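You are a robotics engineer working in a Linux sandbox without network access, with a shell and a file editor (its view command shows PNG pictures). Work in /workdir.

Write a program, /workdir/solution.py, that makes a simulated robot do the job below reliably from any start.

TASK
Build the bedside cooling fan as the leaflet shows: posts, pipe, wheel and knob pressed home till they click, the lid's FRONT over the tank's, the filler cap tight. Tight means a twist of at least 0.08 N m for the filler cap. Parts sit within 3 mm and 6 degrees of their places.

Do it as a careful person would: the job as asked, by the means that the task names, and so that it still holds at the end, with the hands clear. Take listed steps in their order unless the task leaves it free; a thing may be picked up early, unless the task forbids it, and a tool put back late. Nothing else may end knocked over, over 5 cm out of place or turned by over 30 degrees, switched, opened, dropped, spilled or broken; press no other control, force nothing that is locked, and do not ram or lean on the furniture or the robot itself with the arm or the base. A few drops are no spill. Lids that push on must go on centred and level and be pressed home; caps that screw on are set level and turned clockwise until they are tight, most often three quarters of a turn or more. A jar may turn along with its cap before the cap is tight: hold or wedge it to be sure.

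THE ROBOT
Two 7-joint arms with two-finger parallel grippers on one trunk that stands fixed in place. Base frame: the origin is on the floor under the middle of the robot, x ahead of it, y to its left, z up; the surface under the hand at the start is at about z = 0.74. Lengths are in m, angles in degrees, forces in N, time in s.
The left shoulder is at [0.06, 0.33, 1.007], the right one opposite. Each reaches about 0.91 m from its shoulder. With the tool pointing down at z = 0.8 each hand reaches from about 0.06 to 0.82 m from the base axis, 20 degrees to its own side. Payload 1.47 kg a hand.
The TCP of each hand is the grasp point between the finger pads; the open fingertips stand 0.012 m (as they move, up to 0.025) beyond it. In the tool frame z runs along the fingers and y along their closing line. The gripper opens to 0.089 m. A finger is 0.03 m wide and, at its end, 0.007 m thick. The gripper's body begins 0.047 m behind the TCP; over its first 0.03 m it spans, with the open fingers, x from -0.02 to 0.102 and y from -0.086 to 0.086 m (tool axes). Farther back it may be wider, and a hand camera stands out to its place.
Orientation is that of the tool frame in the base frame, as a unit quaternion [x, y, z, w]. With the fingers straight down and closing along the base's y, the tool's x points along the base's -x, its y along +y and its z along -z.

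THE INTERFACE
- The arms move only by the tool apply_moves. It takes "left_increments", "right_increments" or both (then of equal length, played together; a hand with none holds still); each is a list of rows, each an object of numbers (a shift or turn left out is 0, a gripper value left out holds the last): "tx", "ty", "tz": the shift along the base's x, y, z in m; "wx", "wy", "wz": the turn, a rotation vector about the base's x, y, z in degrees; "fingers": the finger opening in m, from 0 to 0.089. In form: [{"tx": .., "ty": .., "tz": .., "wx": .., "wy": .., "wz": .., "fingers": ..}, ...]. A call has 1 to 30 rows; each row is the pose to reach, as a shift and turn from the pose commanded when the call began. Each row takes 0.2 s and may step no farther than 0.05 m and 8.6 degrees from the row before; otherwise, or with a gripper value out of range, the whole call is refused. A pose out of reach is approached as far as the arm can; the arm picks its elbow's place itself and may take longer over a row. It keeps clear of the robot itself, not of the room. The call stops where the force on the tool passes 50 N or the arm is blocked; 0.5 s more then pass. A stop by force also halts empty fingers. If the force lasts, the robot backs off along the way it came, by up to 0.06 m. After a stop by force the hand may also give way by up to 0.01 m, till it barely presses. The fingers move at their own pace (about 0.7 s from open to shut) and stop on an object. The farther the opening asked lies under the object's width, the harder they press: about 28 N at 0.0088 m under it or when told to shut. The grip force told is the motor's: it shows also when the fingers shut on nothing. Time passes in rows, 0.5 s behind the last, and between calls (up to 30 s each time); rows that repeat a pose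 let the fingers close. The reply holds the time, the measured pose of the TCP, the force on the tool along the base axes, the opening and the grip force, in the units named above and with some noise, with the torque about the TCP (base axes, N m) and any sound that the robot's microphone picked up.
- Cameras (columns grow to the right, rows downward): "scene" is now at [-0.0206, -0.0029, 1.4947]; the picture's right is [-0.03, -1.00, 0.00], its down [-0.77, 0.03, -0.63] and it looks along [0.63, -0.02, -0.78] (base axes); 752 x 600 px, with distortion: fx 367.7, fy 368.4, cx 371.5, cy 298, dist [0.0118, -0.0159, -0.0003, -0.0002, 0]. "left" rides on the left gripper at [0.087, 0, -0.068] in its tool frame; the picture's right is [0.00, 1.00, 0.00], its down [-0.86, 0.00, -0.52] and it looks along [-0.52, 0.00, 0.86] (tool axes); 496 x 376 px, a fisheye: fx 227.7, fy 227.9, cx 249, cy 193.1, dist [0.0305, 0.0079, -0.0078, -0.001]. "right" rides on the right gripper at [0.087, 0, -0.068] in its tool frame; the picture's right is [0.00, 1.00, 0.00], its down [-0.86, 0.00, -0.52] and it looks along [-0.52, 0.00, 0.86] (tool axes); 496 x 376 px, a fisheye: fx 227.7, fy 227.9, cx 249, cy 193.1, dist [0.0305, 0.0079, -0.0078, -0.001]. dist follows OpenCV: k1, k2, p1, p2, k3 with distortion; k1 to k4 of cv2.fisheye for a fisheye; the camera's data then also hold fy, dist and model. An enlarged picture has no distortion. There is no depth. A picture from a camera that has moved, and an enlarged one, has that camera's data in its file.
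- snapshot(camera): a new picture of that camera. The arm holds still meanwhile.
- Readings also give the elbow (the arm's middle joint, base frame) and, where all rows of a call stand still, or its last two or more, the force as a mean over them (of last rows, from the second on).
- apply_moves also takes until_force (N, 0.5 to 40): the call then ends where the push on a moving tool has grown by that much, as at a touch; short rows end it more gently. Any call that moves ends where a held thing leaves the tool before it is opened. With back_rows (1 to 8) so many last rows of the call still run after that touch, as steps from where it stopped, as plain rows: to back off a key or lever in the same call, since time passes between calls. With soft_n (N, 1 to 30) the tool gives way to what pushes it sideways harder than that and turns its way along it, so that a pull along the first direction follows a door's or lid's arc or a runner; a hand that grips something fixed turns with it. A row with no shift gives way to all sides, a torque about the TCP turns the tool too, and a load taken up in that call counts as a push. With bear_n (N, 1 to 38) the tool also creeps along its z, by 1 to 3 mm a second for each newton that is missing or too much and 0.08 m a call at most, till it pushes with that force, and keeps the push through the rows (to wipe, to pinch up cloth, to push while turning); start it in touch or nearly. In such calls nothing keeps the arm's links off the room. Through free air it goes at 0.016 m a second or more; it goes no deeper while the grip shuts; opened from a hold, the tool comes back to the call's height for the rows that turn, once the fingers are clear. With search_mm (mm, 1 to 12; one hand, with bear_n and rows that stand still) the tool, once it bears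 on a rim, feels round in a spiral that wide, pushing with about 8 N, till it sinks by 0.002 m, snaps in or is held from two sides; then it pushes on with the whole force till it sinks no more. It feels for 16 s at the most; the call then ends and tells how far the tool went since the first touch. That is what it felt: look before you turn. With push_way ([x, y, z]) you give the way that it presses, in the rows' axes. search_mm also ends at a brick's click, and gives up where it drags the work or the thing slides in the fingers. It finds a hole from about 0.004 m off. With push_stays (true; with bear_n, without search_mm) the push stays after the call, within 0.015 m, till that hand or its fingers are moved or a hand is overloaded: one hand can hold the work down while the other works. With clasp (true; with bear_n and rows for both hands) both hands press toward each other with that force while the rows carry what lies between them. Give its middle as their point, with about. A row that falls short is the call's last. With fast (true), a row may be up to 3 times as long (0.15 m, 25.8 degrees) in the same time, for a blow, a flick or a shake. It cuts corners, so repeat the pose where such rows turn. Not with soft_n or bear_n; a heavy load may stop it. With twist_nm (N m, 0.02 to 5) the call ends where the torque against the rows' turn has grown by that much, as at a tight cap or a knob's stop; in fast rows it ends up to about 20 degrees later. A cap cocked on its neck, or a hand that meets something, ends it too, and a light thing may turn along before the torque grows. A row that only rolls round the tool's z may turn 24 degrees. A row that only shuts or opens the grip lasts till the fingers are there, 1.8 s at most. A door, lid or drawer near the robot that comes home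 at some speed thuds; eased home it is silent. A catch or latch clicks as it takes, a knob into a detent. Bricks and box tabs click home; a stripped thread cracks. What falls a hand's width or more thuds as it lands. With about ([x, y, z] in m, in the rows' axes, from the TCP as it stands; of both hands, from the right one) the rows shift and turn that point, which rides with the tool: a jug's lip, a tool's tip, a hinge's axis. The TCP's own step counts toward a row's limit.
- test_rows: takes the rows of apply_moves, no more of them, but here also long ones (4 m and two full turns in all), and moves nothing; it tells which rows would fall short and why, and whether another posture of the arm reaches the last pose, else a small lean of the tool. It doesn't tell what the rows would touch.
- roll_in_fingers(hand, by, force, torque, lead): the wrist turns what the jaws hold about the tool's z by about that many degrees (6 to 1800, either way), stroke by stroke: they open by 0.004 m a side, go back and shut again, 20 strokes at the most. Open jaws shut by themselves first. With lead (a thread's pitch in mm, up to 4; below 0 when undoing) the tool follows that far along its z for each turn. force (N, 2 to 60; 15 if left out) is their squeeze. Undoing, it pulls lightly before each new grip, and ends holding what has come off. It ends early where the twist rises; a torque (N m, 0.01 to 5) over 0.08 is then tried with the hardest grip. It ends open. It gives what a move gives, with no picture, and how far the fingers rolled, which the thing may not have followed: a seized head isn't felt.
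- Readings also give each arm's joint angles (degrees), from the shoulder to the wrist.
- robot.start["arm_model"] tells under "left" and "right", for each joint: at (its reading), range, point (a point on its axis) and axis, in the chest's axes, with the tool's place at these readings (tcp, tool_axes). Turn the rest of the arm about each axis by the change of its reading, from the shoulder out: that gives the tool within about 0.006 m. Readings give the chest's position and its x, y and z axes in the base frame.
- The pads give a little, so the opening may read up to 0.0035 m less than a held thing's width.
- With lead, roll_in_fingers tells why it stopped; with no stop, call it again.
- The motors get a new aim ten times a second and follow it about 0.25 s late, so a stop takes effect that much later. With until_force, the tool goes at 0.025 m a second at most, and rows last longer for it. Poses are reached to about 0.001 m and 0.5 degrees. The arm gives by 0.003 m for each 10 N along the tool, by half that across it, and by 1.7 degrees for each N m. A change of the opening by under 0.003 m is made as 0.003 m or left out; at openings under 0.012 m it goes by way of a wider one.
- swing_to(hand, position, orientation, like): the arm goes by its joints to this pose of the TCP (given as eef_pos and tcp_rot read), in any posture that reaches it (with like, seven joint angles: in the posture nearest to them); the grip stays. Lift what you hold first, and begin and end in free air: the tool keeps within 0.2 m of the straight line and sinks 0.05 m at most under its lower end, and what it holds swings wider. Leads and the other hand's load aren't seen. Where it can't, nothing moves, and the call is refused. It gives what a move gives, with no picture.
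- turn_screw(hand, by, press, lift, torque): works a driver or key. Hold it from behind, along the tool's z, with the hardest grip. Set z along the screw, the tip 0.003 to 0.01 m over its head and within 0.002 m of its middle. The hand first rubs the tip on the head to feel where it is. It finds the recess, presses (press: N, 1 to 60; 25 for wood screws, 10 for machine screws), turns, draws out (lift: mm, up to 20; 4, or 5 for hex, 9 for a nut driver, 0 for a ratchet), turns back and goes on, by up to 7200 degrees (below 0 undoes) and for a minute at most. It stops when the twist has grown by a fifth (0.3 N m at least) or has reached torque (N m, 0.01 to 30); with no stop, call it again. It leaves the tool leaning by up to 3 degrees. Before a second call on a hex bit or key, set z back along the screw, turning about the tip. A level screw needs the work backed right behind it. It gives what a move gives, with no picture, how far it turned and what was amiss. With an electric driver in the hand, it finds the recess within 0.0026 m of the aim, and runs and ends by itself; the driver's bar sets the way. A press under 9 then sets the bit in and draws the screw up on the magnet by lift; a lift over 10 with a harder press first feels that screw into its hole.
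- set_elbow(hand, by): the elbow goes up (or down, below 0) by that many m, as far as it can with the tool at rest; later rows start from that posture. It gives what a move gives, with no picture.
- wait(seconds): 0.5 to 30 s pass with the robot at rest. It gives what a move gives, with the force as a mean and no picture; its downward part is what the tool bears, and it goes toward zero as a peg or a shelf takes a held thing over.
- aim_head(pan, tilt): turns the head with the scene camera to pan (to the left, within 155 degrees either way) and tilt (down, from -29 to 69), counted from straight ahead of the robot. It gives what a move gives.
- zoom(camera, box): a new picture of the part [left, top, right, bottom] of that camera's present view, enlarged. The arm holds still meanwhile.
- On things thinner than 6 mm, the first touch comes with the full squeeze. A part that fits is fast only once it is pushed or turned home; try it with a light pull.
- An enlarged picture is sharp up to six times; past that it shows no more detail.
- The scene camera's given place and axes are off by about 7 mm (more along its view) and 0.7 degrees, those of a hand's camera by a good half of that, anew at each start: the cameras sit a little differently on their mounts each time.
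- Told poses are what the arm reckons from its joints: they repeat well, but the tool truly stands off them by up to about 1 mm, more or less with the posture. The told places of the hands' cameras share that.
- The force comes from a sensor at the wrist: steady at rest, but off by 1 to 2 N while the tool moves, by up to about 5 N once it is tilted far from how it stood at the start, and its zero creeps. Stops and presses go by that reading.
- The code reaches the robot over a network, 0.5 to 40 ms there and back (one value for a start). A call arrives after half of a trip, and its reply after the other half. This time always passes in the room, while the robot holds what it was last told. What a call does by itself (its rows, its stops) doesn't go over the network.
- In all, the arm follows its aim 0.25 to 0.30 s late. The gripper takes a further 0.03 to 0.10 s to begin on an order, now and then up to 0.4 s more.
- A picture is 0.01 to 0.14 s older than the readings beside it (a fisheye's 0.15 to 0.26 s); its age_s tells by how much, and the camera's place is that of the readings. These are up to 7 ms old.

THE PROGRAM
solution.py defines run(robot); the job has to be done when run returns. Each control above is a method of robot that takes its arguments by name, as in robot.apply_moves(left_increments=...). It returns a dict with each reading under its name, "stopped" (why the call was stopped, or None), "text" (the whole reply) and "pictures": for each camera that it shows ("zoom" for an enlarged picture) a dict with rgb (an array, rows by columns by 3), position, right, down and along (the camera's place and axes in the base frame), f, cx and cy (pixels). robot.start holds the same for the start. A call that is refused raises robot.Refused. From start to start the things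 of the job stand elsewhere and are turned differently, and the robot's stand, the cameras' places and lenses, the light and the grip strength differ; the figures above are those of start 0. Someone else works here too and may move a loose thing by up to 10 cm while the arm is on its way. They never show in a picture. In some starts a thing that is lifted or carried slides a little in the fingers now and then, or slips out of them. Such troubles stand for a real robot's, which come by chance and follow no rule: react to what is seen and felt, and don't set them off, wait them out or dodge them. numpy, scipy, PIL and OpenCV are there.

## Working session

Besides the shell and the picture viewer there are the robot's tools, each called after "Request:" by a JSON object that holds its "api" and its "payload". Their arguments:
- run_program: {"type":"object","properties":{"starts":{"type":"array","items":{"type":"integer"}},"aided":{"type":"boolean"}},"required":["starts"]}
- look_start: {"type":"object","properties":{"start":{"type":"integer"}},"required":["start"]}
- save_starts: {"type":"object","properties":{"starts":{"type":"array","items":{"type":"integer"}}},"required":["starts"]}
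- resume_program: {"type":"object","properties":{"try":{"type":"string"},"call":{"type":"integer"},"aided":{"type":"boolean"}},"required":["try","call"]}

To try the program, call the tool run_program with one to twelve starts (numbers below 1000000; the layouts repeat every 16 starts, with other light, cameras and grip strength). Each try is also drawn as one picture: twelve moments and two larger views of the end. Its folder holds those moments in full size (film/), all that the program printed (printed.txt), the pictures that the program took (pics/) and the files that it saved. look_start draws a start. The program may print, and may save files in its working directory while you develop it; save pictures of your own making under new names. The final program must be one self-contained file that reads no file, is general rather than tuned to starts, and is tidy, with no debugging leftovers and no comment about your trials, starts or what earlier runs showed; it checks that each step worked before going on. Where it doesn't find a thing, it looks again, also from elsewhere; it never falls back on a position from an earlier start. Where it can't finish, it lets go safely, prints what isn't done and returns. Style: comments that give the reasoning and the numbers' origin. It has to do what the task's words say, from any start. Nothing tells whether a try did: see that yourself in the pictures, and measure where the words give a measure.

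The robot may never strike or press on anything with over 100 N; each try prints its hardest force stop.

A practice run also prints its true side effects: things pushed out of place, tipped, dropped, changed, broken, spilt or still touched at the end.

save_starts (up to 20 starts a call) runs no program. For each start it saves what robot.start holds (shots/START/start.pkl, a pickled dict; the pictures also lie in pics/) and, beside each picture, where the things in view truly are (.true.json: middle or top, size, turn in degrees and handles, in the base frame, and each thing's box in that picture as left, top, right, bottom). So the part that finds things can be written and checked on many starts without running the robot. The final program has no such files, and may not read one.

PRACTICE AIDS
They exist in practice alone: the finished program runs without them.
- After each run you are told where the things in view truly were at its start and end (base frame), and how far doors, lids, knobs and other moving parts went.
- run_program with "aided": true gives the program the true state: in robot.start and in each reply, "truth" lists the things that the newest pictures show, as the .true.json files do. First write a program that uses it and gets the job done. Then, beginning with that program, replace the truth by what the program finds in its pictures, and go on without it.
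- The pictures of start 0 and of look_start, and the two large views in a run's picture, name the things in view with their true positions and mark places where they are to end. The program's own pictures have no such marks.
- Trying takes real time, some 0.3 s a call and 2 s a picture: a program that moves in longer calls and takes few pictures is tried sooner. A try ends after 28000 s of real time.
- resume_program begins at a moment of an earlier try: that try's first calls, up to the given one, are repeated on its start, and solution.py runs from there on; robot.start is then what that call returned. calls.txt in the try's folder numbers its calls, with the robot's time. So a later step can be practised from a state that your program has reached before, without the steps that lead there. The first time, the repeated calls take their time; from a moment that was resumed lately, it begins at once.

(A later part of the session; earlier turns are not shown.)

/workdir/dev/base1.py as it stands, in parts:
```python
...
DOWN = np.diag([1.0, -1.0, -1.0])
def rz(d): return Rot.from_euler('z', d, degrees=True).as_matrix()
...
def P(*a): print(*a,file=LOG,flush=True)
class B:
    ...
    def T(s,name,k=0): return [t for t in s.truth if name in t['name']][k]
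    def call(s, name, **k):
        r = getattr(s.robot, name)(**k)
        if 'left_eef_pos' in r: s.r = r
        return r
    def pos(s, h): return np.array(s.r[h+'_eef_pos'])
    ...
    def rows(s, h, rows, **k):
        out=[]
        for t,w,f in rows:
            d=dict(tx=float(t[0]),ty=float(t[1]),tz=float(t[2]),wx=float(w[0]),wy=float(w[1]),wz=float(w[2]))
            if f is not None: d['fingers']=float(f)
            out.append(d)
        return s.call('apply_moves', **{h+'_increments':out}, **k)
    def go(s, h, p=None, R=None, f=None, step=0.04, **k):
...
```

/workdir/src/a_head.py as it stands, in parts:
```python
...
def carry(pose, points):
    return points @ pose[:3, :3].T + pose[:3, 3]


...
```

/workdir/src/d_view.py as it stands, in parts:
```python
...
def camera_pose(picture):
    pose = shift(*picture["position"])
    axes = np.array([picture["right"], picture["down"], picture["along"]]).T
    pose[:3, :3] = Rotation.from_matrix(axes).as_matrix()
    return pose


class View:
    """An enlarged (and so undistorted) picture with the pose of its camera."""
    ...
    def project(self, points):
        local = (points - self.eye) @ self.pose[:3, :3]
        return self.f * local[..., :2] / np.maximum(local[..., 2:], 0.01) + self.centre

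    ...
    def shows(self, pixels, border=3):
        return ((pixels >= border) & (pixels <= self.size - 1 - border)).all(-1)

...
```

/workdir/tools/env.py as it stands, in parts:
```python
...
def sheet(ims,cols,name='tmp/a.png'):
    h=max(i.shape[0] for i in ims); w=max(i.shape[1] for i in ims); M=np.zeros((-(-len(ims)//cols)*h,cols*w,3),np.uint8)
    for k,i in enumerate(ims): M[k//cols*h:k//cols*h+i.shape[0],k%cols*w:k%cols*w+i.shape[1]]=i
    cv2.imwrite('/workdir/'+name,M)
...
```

View /workdir/runs/009_start29/film.png

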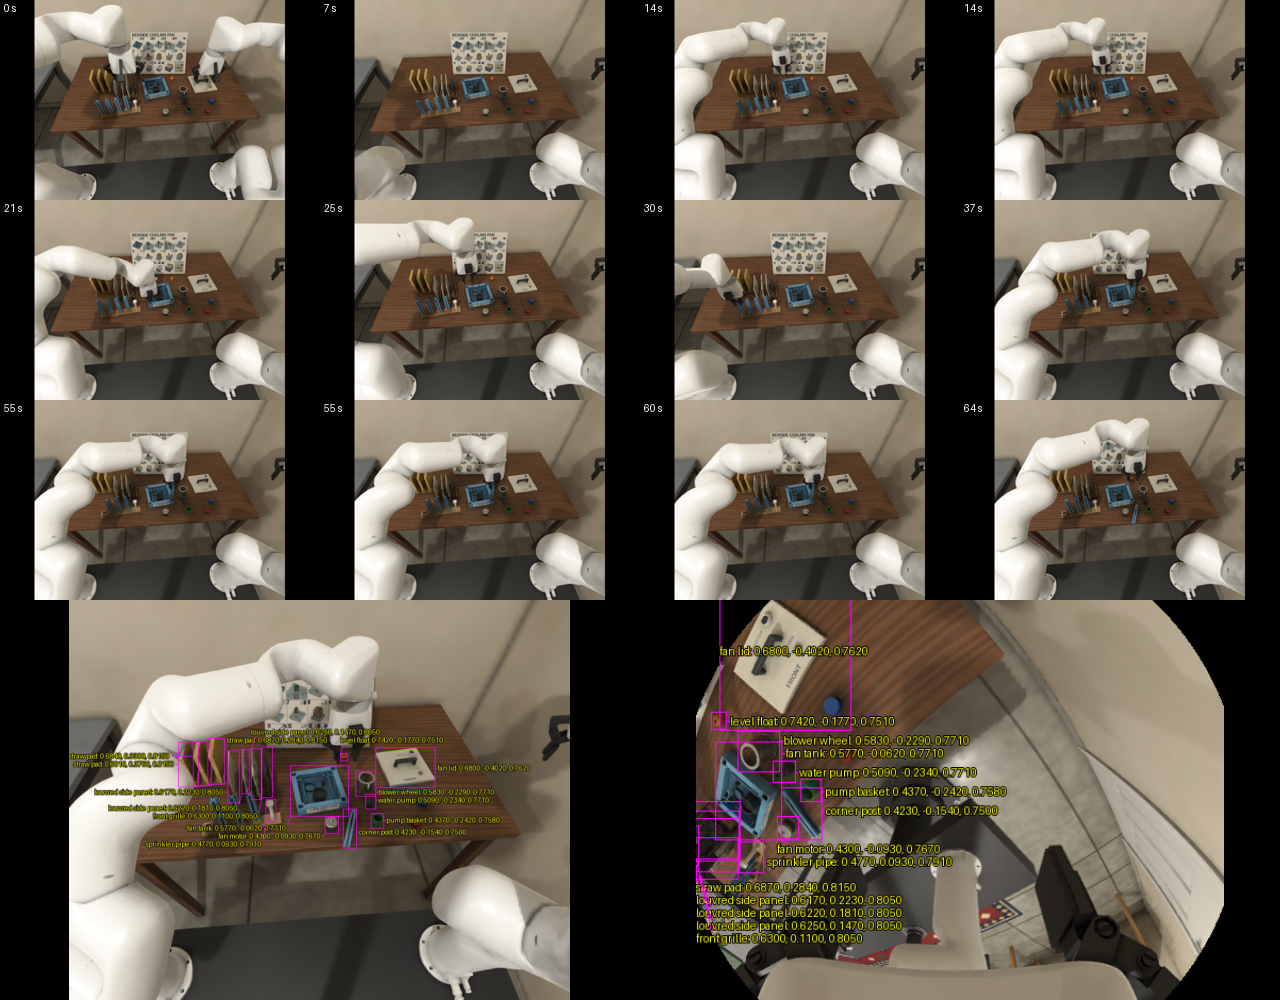

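```bash
cd /workdir; cut -c1-220 runs/009_start29/calls.txt; ls runs/009_start29/film runs/009_start29/pics; python3 - <<'E'
import cv2,glob,numpy as np
F=sorted(glob.glob('/workdir/runs/009_start29/film/*'))
ims=[cv2.imread(f) for f in F[:12]]
print(ims[0].shape)
h,w=ims[0].shape[:2]
c=[cv2.resize(i[int(.25*h):int(.7*h),int(.42*w):int(.82*w)],(560,500)) for i in [ims[k] for k in(1,3,4,5,7,10)]]
cv2.imwrite('/workdir/tmp/a.png',np.vstack([np.hstack(c[:3]),np.hstack(c[3:])]))
E
grep "^\[{'name" runs/009_start29/log.txt | cut -c1-150
```

```text
1 3.7 s swing_to
2 7.5 s swing_to
3 11.0 s apply_moves
4 11.0 s test_rows
5 11.0 s test_rows
6 13.6 s apply_moves
7 14.9 s apply_moves
8 15.8 s apply_moves
9 17.8 s apply_moves
10 21.1 s apply_moves
11 22.9 s apply_moves
12 24.7 s apply_moves
13 24.7 s snapshot
14 24.8 s snapshot
15 27.2 s apply_moves
16 28.1 s apply_moves
17 29.3 s apply_moves
18 30.2 s apply_moves
19 31.8 s apply_moves
20 35.2 s apply_moves
21 36.6 s apply_moves
22 37.4 s apply_moves
23 54.8 s apply_moves
24 57.3 s apply_moves
25 59.9 s apply_moves
26 61.2 s apply_moves
27 62.8 s apply_moves
28 63.8 s wait
29 63.8 s snapshot
runs/009_start29/film:
00_0s.png
01_7s.png
02_14s.png
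03_14s.png
04_21s.png
05_25s.png
06_30s.png
07_37s.png
08_55s.png
09_55s.png
10_60s.png
11_64s.png

runs/009_start29/pics:
000_left.json
000_left.png
000_right.json
000_right.png
000_scene.json
000_scene.png
016_scene.json
016_scene.png
017_left.json
017_left.png
036_left.json
036_left.png
(400, 640, 3)
[{'name': 'fan tank', 'centre': [0.577, -0.062, 0.771], 'size': [0.168, 0.168, 0.062], 'yaw': -82.0, 'tilt': 0, 'foot_top_z': [0.74, 0.802]}, {'name':
[{'name': 'fan tank', 'centre': [0.577, -0.062, 0.771], 'size': [0.168, 0.168, 0.062], 'yaw': -82.0, 'tilt': 0, 'foot_top_z': [0.74, 0.802]}, {'name':
```

View /workdir/tmp/a.png

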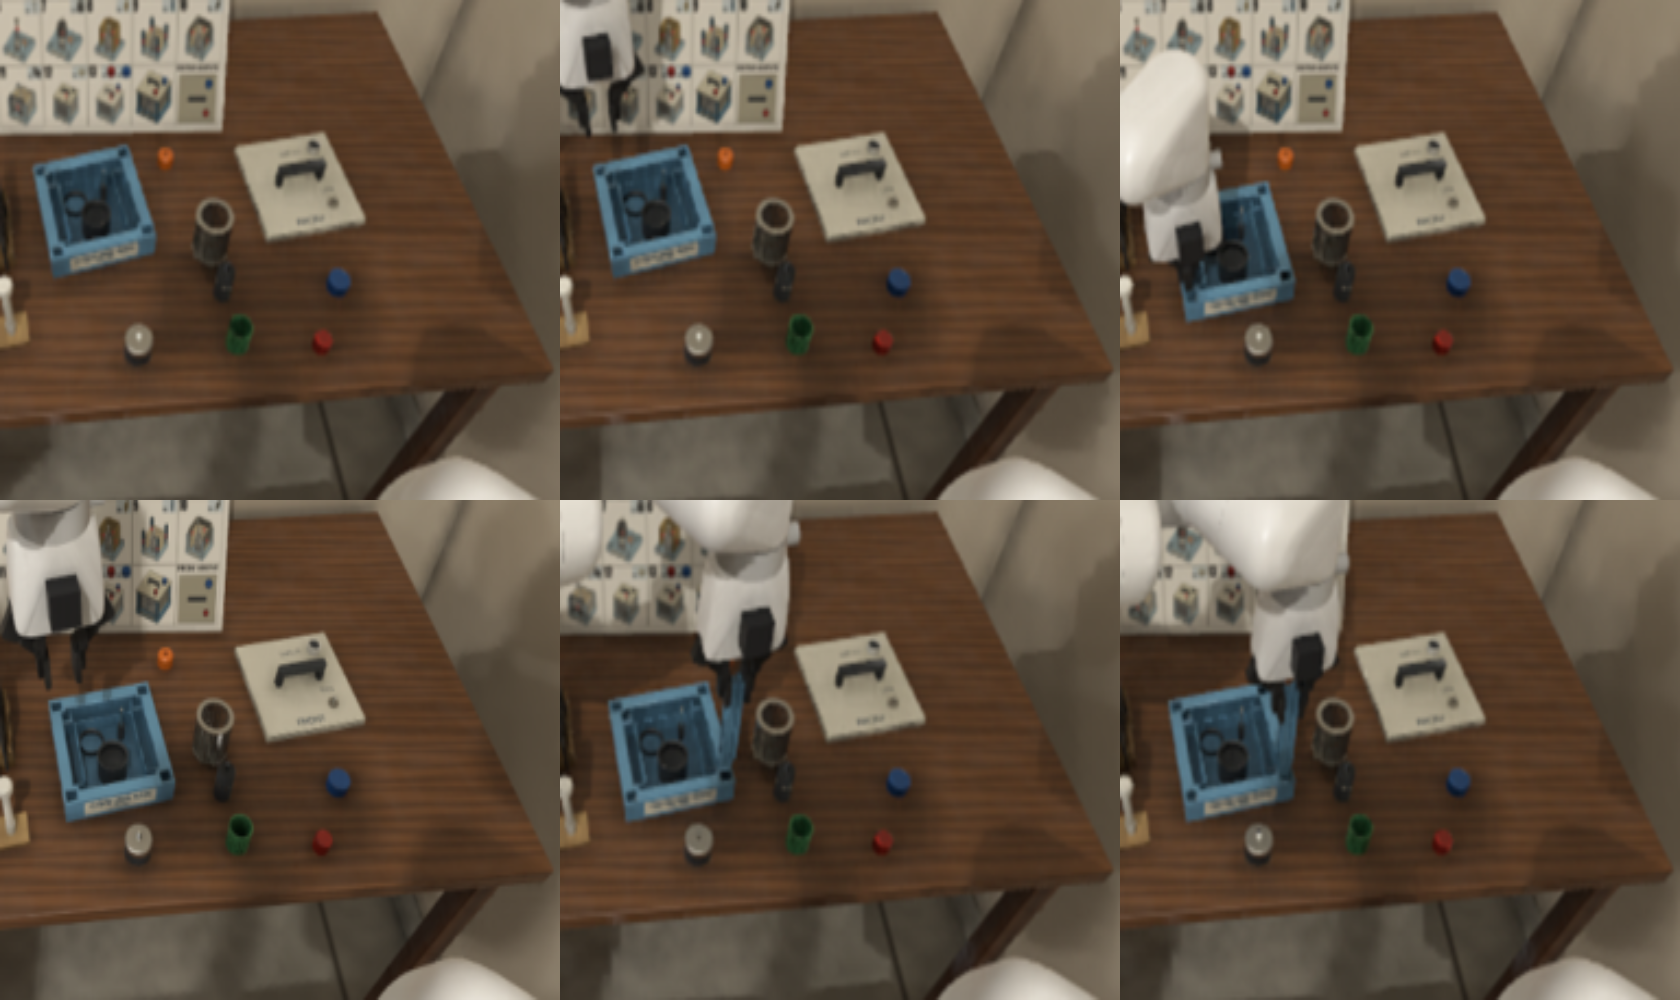

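```bash
cd /workdir
cat > dev/e7.py <<'E'
def run(robot):
    b=B(robot); h='left'; O=np.zeros(3)
    def rep(tag,r): P(tag,r['clock'],r[h+'_eef_pos'],r[h+'_contact_force'],r.get(h+'_mean force'),r[h+'_width'],r['stopped'],{k:v for k,v in r.items() if not k.startswith(('left_','right_','chest','head','left joints')) and k not in('text','truth','pictures','stopped','clock')})
    def dz(tag,d,n,hold=0,**k): rep(tag,b.rows(h,[(np.array([0,0,d*min(i,n)/n]),O,None) for i in range(1,n+1+hold)],**k))
    for hh,sg in (('left',1),('right',-1)):
        b.call('swing_to',hand=hh,position=[0.33,0.56*sg,1.10],orientation=list(Rot.from_matrix(rz(40*sg)@DOWN).as_quat()),like=[-40,-20,0,115,0,80,0])
    b.go(h,[0.5,0.2,1.0],DOWN,0.03)
    for up in (0.15,0.10,0.06,0.03,0.025):
        z=robot.snapshot(camera='scene'); t=[t for t in z['truth'] if 'tank' in t['name']][0]; T=np.r_[t['centre'][:2],0.74]; Rt=rz(t['yaw']); P(T,t['yaw'])
        g=T+Rt@[-0.0755,0,0.05]; R=Rt@rz(90)@DOWN
        b.go(h,g+[0,0,up],R,step=0.02)
    dz('down',-0.025,6,until_force=6); b.go(h,None,None,0.0)
    b.go(h,b.pos(h)+[-0.02,0.04,0.0],rz(-40)@R,step=0.003); b.go(h,b.pos(h)+[0.03,-0.05,0.0],step=0.005); b.go(h,None,None,0.03); b.go(h,b.pos(h)+[0,0,0.03]); b.go(h,None,None,0.0)
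    dz('touch',-0.03,30,until_force=4); rep('wait',b.call('wait',seconds=1)); dz('up20',0.02,2)
    dz('touch25',-0.04,30,until_force=25); rep('wait',b.call('wait',seconds=1)); dz('up20',0.02,2)
    dz('touch fast',-0.04,8,until_force=4); rep('wait',b.call('wait',seconds=1))
    dz('plain5',-0.005,5,3); rep('wait',b.call('wait',seconds=1)); dz('zero',0,3); dz('up1',0.001,1,2); dz('up20',0.02,2)
    dz('touch',-0.03,30,until_force=4)
    dz('bear25',0,10,bear_n=25); rep('wait',b.call('wait',seconds=1)); dz('up30',0.03,1)
    dz('touch',-0.04,30,until_force=4)
    dz('bear25',0,10,bear_n=25); dz('bear25',0,10,bear_n=25); dz('up40',0.04,1)
    b.go(h,b.pos(h)+[0,0,0.1])
E
cat dev/base1.py dev/e7.py > solution.py
```

```text
(no output)
```

Request:
{"api": "run_program", "payload": {"starts": [29], "aided": true}}

```text
start 29: the program ran to its end; ended at 78 s after 42 calls; force stops 0; side effects: none; picture: runs/010_start29/film.png
truly, at the start (base frame, m): fan tank middle [0.647, -0.04, 0.771], turned -80.0 degrees; pump basket middle [0.437, -0.242, 0.758], turned -12.0 degrees; water pump middle [0.509, -0.234, 0.771], turned 140.0 degrees; level float middle [0.742, -0.177, 0.751], turned -159.0 degrees; fan motor middle [0.43, -0.093, 0.767], turned 155.0 degrees; straw pad middle [0.681, 0.376, 0.815], turned 4.0 degrees; straw pad middle [0.684, 0.33, 0.815], turned 4.0 degrees; straw pad middle [0.687, 0.284, 0.815], turned 4.0 degrees; louvred side panel middle [0.617, 0.223, 0.805], turned 6.0 degrees; louvred side panel middle [0.622, 0.181, 0.805], turned 6.0 degrees; louvred side panel middle [0.625, 0.147, 0.805], turned 6.0 degrees; front grille middle [0.63, 0.11, 0.805], turned 6.0 degrees; fan lid middle [0.68, -0.402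, 0.762], turned -84.0 degrees; sprinkler pipe middle [0.477, 0.093, 0.791], turned -83.0 degrees; blower wheel middle [0.583, -0.229, 0.771], turned -95.0 degrees; corner post middle [0.452, 0.291, 0.817], turned -83.0 degrees
truly, at the end (base frame, m): fan tank middle [0.603, -0.034, 0.771], turned -121.0 degrees; pump basket middle [0.437, -0.242, 0.758], turned -12.0 degrees; water pump middle [0.509, -0.234, 0.771], turned 140.0 degrees; level float middle [0.742, -0.177, 0.751], turned -159.0 degrees; fan motor middle [0.43, -0.093, 0.767], turned 155.0 degrees; straw pad middle [0.681, 0.376, 0.815], turned 4.0 degrees; straw pad middle [0.684, 0.33, 0.815], turned 4.0 degrees; straw pad middle [0.687, 0.284, 0.815], turned 4.0 degrees; louvred side panel middle [0.617, 0.241, 0.805], turned 10.0 degrees; louvred side panel middle [0.624, 0.199, 0.805], turned 10.0 degrees; louvred side panel middle [0.63, 0.167, 0.805], turned 10.0 degrees; front grille middle [0.637, 0.13, 0.805], turned 10.0 degrees; fan lid middle [0.68, -0.402, 0.762], turned -84.0 degrees; sprinkler pipe middle [0.477, 0.093, 0.791], turned -83.0 degrees; blower wheel middle [0.583, -0.229, 0.771], turned -95.0 degrees; corner post middle [0.452, 0.291, 0.817], turned -83.0 degrees
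```

```bash
cd /workdir; cut -c1-420 runs/010_start29/log.txt
```

```text
go left [0.5 0.2 1. ] err [0.     0.0009 0.    ] None [-16.5, -3.7, 32.2, 115.0, 1.7, 68.3, 15.3] F [-0.3, 0.0, -0.2] w 0.03 0.2
[ 0.647 -0.04   0.74 ] -80.0
go left [0.6339 0.0344 0.94  ] err [ 0.      0.0008 -0.0005] None [7.2, 40.8, 32.0, 69.0, -21.1, 75.7, 47.7] F [-0.2, 0.0, 0.0] w 0.03 0.0
[ 0.647 -0.04   0.74 ] -80.0
go left [0.6339 0.0344 0.89  ] err [ 0.0001 -0.0008  0.0016] None [6.8, 42.5, 30.9, 74.0, -21.6, 69.0, 48.8] F [-0.1, -0.1, 0.2] w 0.03 0.0
[ 0.647 -0.04   0.74 ] -80.0
go left [0.6339 0.0344 0.85  ] err [-0.0001 -0.001  -0.0006] None [7.4, 45.1, 29.4, 76.5, -22.8, 64.4, 49.2] F [-0.3, 0.0, -0.2] w 0.03 0.0
[ 0.647 -0.04   0.74 ] -80.0
go left [0.6339 0.0344 0.82  ] err [-0.0001  0.     -0.0001] None [7.4, 46.9, 28.5, 78.4, -23.3, 60.5, 49.9] F [-0.2, 0.0, 0.0] w 0.03 0.1
[ 0.647 -0.04   0.74 ] -80.0
go left [0.6339 0.0344 0.815 ] err [0.0002 0.0002 0.0003] None [7.9, 47.5, 28.1, 78.2, -23.8, 60.4, 49.8] F [-0.1, -0.1, 0.0] w 0.03 0.0
down 20.8 [0.6343, 0.0344, 0.7902] [-0.4, 0.0, 0.0] None 0.03 None {}
go left [0.6343 0.0344 0.7902] err [0.     0.0002 0.    ] None [8.3, 49.5, 27.1, 78.8, -24.4, 57.7, 50.4] F [-0.6, 0.5, 0.1] w 0.018 28.4
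go left [0.6143 0.0746 0.7902] err [ 0.0022 -0.0025  0.0008] None [-3.3, 45.3, 36.0, 90.6, -31.0, 53.7, 14.3] F [3.9, -3.7, -0.2] w 0.0276 27.8
go left [0.6465 0.0221 0.791 ] err [-0.0023  0.008  -0.0034] None [5.2, 54.4, 33.9, 73.6, -31.2, 61.8, 12.1] F [-1.2, 6.6, 0.0] w 0.018 28.0
go left [0.6442 0.0301 0.7876] err [-0.0001 -0.0001 -0.0001] None [5.3, 54.4, 33.9, 73.6, -31.1, 61.8, 12.0] F [-0.1, -0.1, 0.0] w 0.0296 0.1
go left [0.6441 0.03   0.8175] err [-0.0004 -0.0056  0.0026] None [5.4, 51.7, 34.7, 72.9, -29.6, 64.2, 12.1] F [0.0, 0.1, -0.1] w 0.0296 0.1
go left [0.6437 0.0244 0.8201] err [ 0.0002 -0.0001  0.0003] None [5.4, 51.7, 34.7, 72.9, -29.6, 64.2, 12.1] F [-0.1, 0.1, -0.1] w 0.0 22.7
touch 36.5 [0.6441, 0.0242, 0.8044] [0.0, 0.1, 0.8] None 0.0 stopped in row 20 (left hand): the force on the tool changed by as much as was asked; the commanded pose now lies on the row's line, as far along as the tool got {'stopped in row 20 (left hand)': "the force on the tool changed by as much as was asked; the commanded pose now lies on the row's line, as far along as the tool got"}
wait 38.0 [0.6441, 0.0242, 0.8044] [-0.2, 0.0, 0.3] [-0.1, 0.03, 0.44] 0.0 None {}
up20 39.0 [0.644, 0.0251, 0.8244] [-0.3, -0.1, 0.1] None 0.0 None {}
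touch25 45.1 [0.645, 0.0243, 0.8042] [-0.2, 0.2, 0.8] None 0.0 stopped in row 28 (left hand): the force on the tool changed by as much as was asked; the commanded pose now lies on the row's line, as far along as the tool got {'stopped in row 28 (left hand)': "the force on the tool changed by as much as was asked; the commanded pose now lies on the row's line, as far along as the tool got"}
wait 46.6 [0.6438, 0.0243, 0.8043] [-0.5, 0.0, 0.5] [-0.25, -0.03, 0.66] 0.0 None {}
up20 47.6 [0.6439, 0.0241, 0.8241] [-0.5, 0.2, -0.1] None 0.0 None {}
touch fast 49.3 [0.6445, 0.0243, 0.8045] [-0.2, 0.0, 0.6] None 0.0 stopped in row 6 (left hand): the force on the tool changed by as much as was asked; the commanded pose now lies on the row's line, as far along as the tool got {'stopped in row 6 (left hand)': "the force on the tool changed by as much as was asked; the commanded pose now lies on the row's line, as far along as the tool got"}
wait 50.9 [0.6446, 0.0242, 0.8045] [-0.4, 0.0, 0.2] [-0.39, 0.06, 0.42] 0.0 None {}
plain5 53.0 [0.6447, 0.0241, 0.8045] [-1.2, 1.3, 7.1] [-1.13, 1.19, 7.04] 0.0 None {}
wait 54.5 [0.6447, 0.0241, 0.8045] [-1.2, 1.2, 7.1] [-1.18, 1.21, 7.13] 0.0 None {}
zero 55.7 [0.6447, 0.0241, 0.8045] [-1.2, 1.3, 7.1] [-1.2, 1.21, 7.09] 0.0 None {}
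up1 56.8 [0.6447, 0.0241, 0.8045] [-0.5, 0.9, 5.8] [-0.55, 0.83, 5.74] 0.0 None {}
up20 57.8 [0.6436, 0.0245, 0.8206] [-0.3, 0.2, 0.0] None 0.0 None {}
touch 62.4 [0.6437, 0.024, 0.8044] [0.0, 0.1, 0.7] None 0.0 stopped in row 20 (left hand): the force on the tool changed by as much as was asked; the commanded pose now lies on the row's line, as far along as the tool got {'stopped in row 20 (left hand)': "the force on the tool changed by as much as was asked; the commanded pose now lies on the row's line, as far along as the tool got"}
bear25 64.9 [0.6448, 0.0236, 0.8044] [-11.9, 6.3, 26.1] [-10.57, 6.39, 21.42] 0.0 None {}
wait 66.4 [0.6452, 0.0234, 0.8044] [-8.8, 5.0, 23.9] [-9.53, 5.35, 23.92] 0.0 None {}
up30 67.2 [0.6433, 0.0245, 0.817] [0.0, 0.0, -1.0] None 0.0 None {}
touch 70.3 [0.6444, 0.0247, 0.8045] [-0.1, 0.0, 0.7] None 0.0 stopped in row 13 (left hand): the force on the tool changed by as much as was asked; the commanded pose now lies on the row's line, as far along as the tool got {'stopped in row 13 (left hand)': "the force on the tool changed by as much as was asked; the commanded pose now lies on the row's line, as far along as the tool got"}
bear25 72.9 [0.6452, 0.024, 0.8043] [-10.4, 6.7, 25.8] [-9.56, 6.14, 21.38] 0.0 None {}
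bear25 75.5 [0.6457, 0.0236, 0.8043] [-8.5, 6.4, 25.6] [-8.92, 6.39, 24.85] 0.0 None {}
up40 77.0 [0.6437, 0.0242, 0.8262] [-0.1, 0.1, 0.1] None 0.0 None {}
go left [0.6437 0.0242 0.9262] err [-0.0001  0.0002 -0.0003] None [8.4, 45.1, 33.0, 64.4, -23.3, 76.5, 8.3] F [-0.2, 0.3, 0.2] w 0.0 22.7
```

```bash
cd /workdir
cat > tools/t9.py <<'E'
from env import *
for d in sorted(glob.glob('runs/00[78]_start*')):
  L=pickle.load(open(d+'/log.pkl','rb')); TT={t.name:t for t in map(from_truth,L[-1]['truth'])}
  def col(ls,T,pts):
    o=[]
    for l in ls:
        v=View(l['pic'],camera_pose(l['pic']),np.ones(3)); p=v.project(carry(T.pose,pts*MM)); p=p[v.shows(p)].astype(int); o+=list(v.rgb[p[:,1],p[:,0]])
    return np.median(o,0) if o else np.ones(3)
  rim=np.array([(a,b,40) for s in(-76,76) for t in range(-50,51,5) for a,b in((s,t),(t,s))]); lid=np.array([(a,b,12) for s in(-74,74) for t in range(-50,51,5) for a,b in((s,t),(t,s))])
  tiles=[l for l in L if l['tag']=='tile']
  a=col(tiles,TT['tank'],rim); b=col(tiles,TT['lid'],lid); w=np.median(tiles[1]['pic']['rgb'][300:500].reshape(-1,3),0)
  c=col([l for l in L if l['tag']=='cal' and l['hand']=='right'],TT['tank'],rim); e=col([l for l in L if l['tag']=='fan lid'],TT['lid'],lid)
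  print(d[-2:],a,b,a/b,w/b,'|',c,e,c/e)
E
python3 tools/t9.py; python3 - <<'E'
import sys; sys.path.insert(0,'/workdir/tools')
from env import *
ims=[]
for d in ('007_start19','007_start30','008_start20'):
    L=pickle.load(open(f'/workdir/runs/{d}/log.pkl','rb')); ims+=[cv2.resize(l['pic']['rgb'][...,::-1],None,fx=.85,fy=.85,interpolation=cv2.INTER_AREA) for l in L if l['tag']=='tile']
sheet(ims,3)
E
```

```text
17 [121. 171. 197.] [216.  213.5 191. ] [0.56 0.8  1.03] [0.52 0.39 0.31] | [110. 155. 177.] [206.  203.5 181.5] [0.53 0.76 0.98]
19 [106. 143. 157.] [215. 201. 169.] [0.49 0.71 0.93] [0.54 0.41 0.33] | [121. 154. 165.] [207. 185. 153.] [0.58 0.83 1.08]
21 [101. 139. 160.] [198. 185. 163.] [0.51 0.75 0.98] [0.47 0.36 0.29] | [132.5 179.  206.5] [237.  223.  199.5] [0.56 0.8  1.04]
23 [104.5 135.5 163.5] [223. 215. 197.] [0.47 0.63 0.83] [0.52 0.39 0.31] | [136.  192.5 228. ] [241. 242. 226.] [0.56 0.8  1.01]
29 [149. 192. 212.] [254. 241. 206.] [0.59 0.8  1.03] [0.51 0.39 0.31] | [134. 177. 197.] [255. 245. 215.] [0.53 0.72 0.92]
30 [116.  157.  174.5] [207. 197. 171.] [0.56 0.8  1.02] [0.55 0.42 0.34] | [115.5 152.  171. ] [209. 193. 168.] [0.55 0.79 1.02]
18 [71. 57. 57.] [213. 203. 178.] [0.33 0.28 0.32] [0.55 0.41 0.33] | [114. 158. 181.] [212.  206.5 183. ] [0.54 0.77 0.99]
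20 [101.5  78.5  61. ] [217.  200.  167.5] [0.47 0.39 0.36] [0.57 0.42 0.33] | [114. 152. 161.] [202.  188.5 157. ] [0.56 0.81 1.03]
24 [104. 148. 180.] [199. 198. 186.] [0.52 0.75 0.97] [0.52 0.39 0.32] | [115.  158.5 189. ] [225.5 216.  201.5] [0.51 0.73 0.94]
25 [117. 156. 181.] [217. 203. 182.] [0.54 0.77 0.99] [0.48 0.36 0.29] | [114.  154.  175.5] [210.5 198.  174.5] [0.54 0.78 1.01]
28 [113.5 151.  163. ] [193. 180. 149.] [0.59 0.84 1.09] [0.54 0.41 0.32] | [116. 160. 179.] [209.5 200.  172. ] [0.55 0.8  1.04]
```

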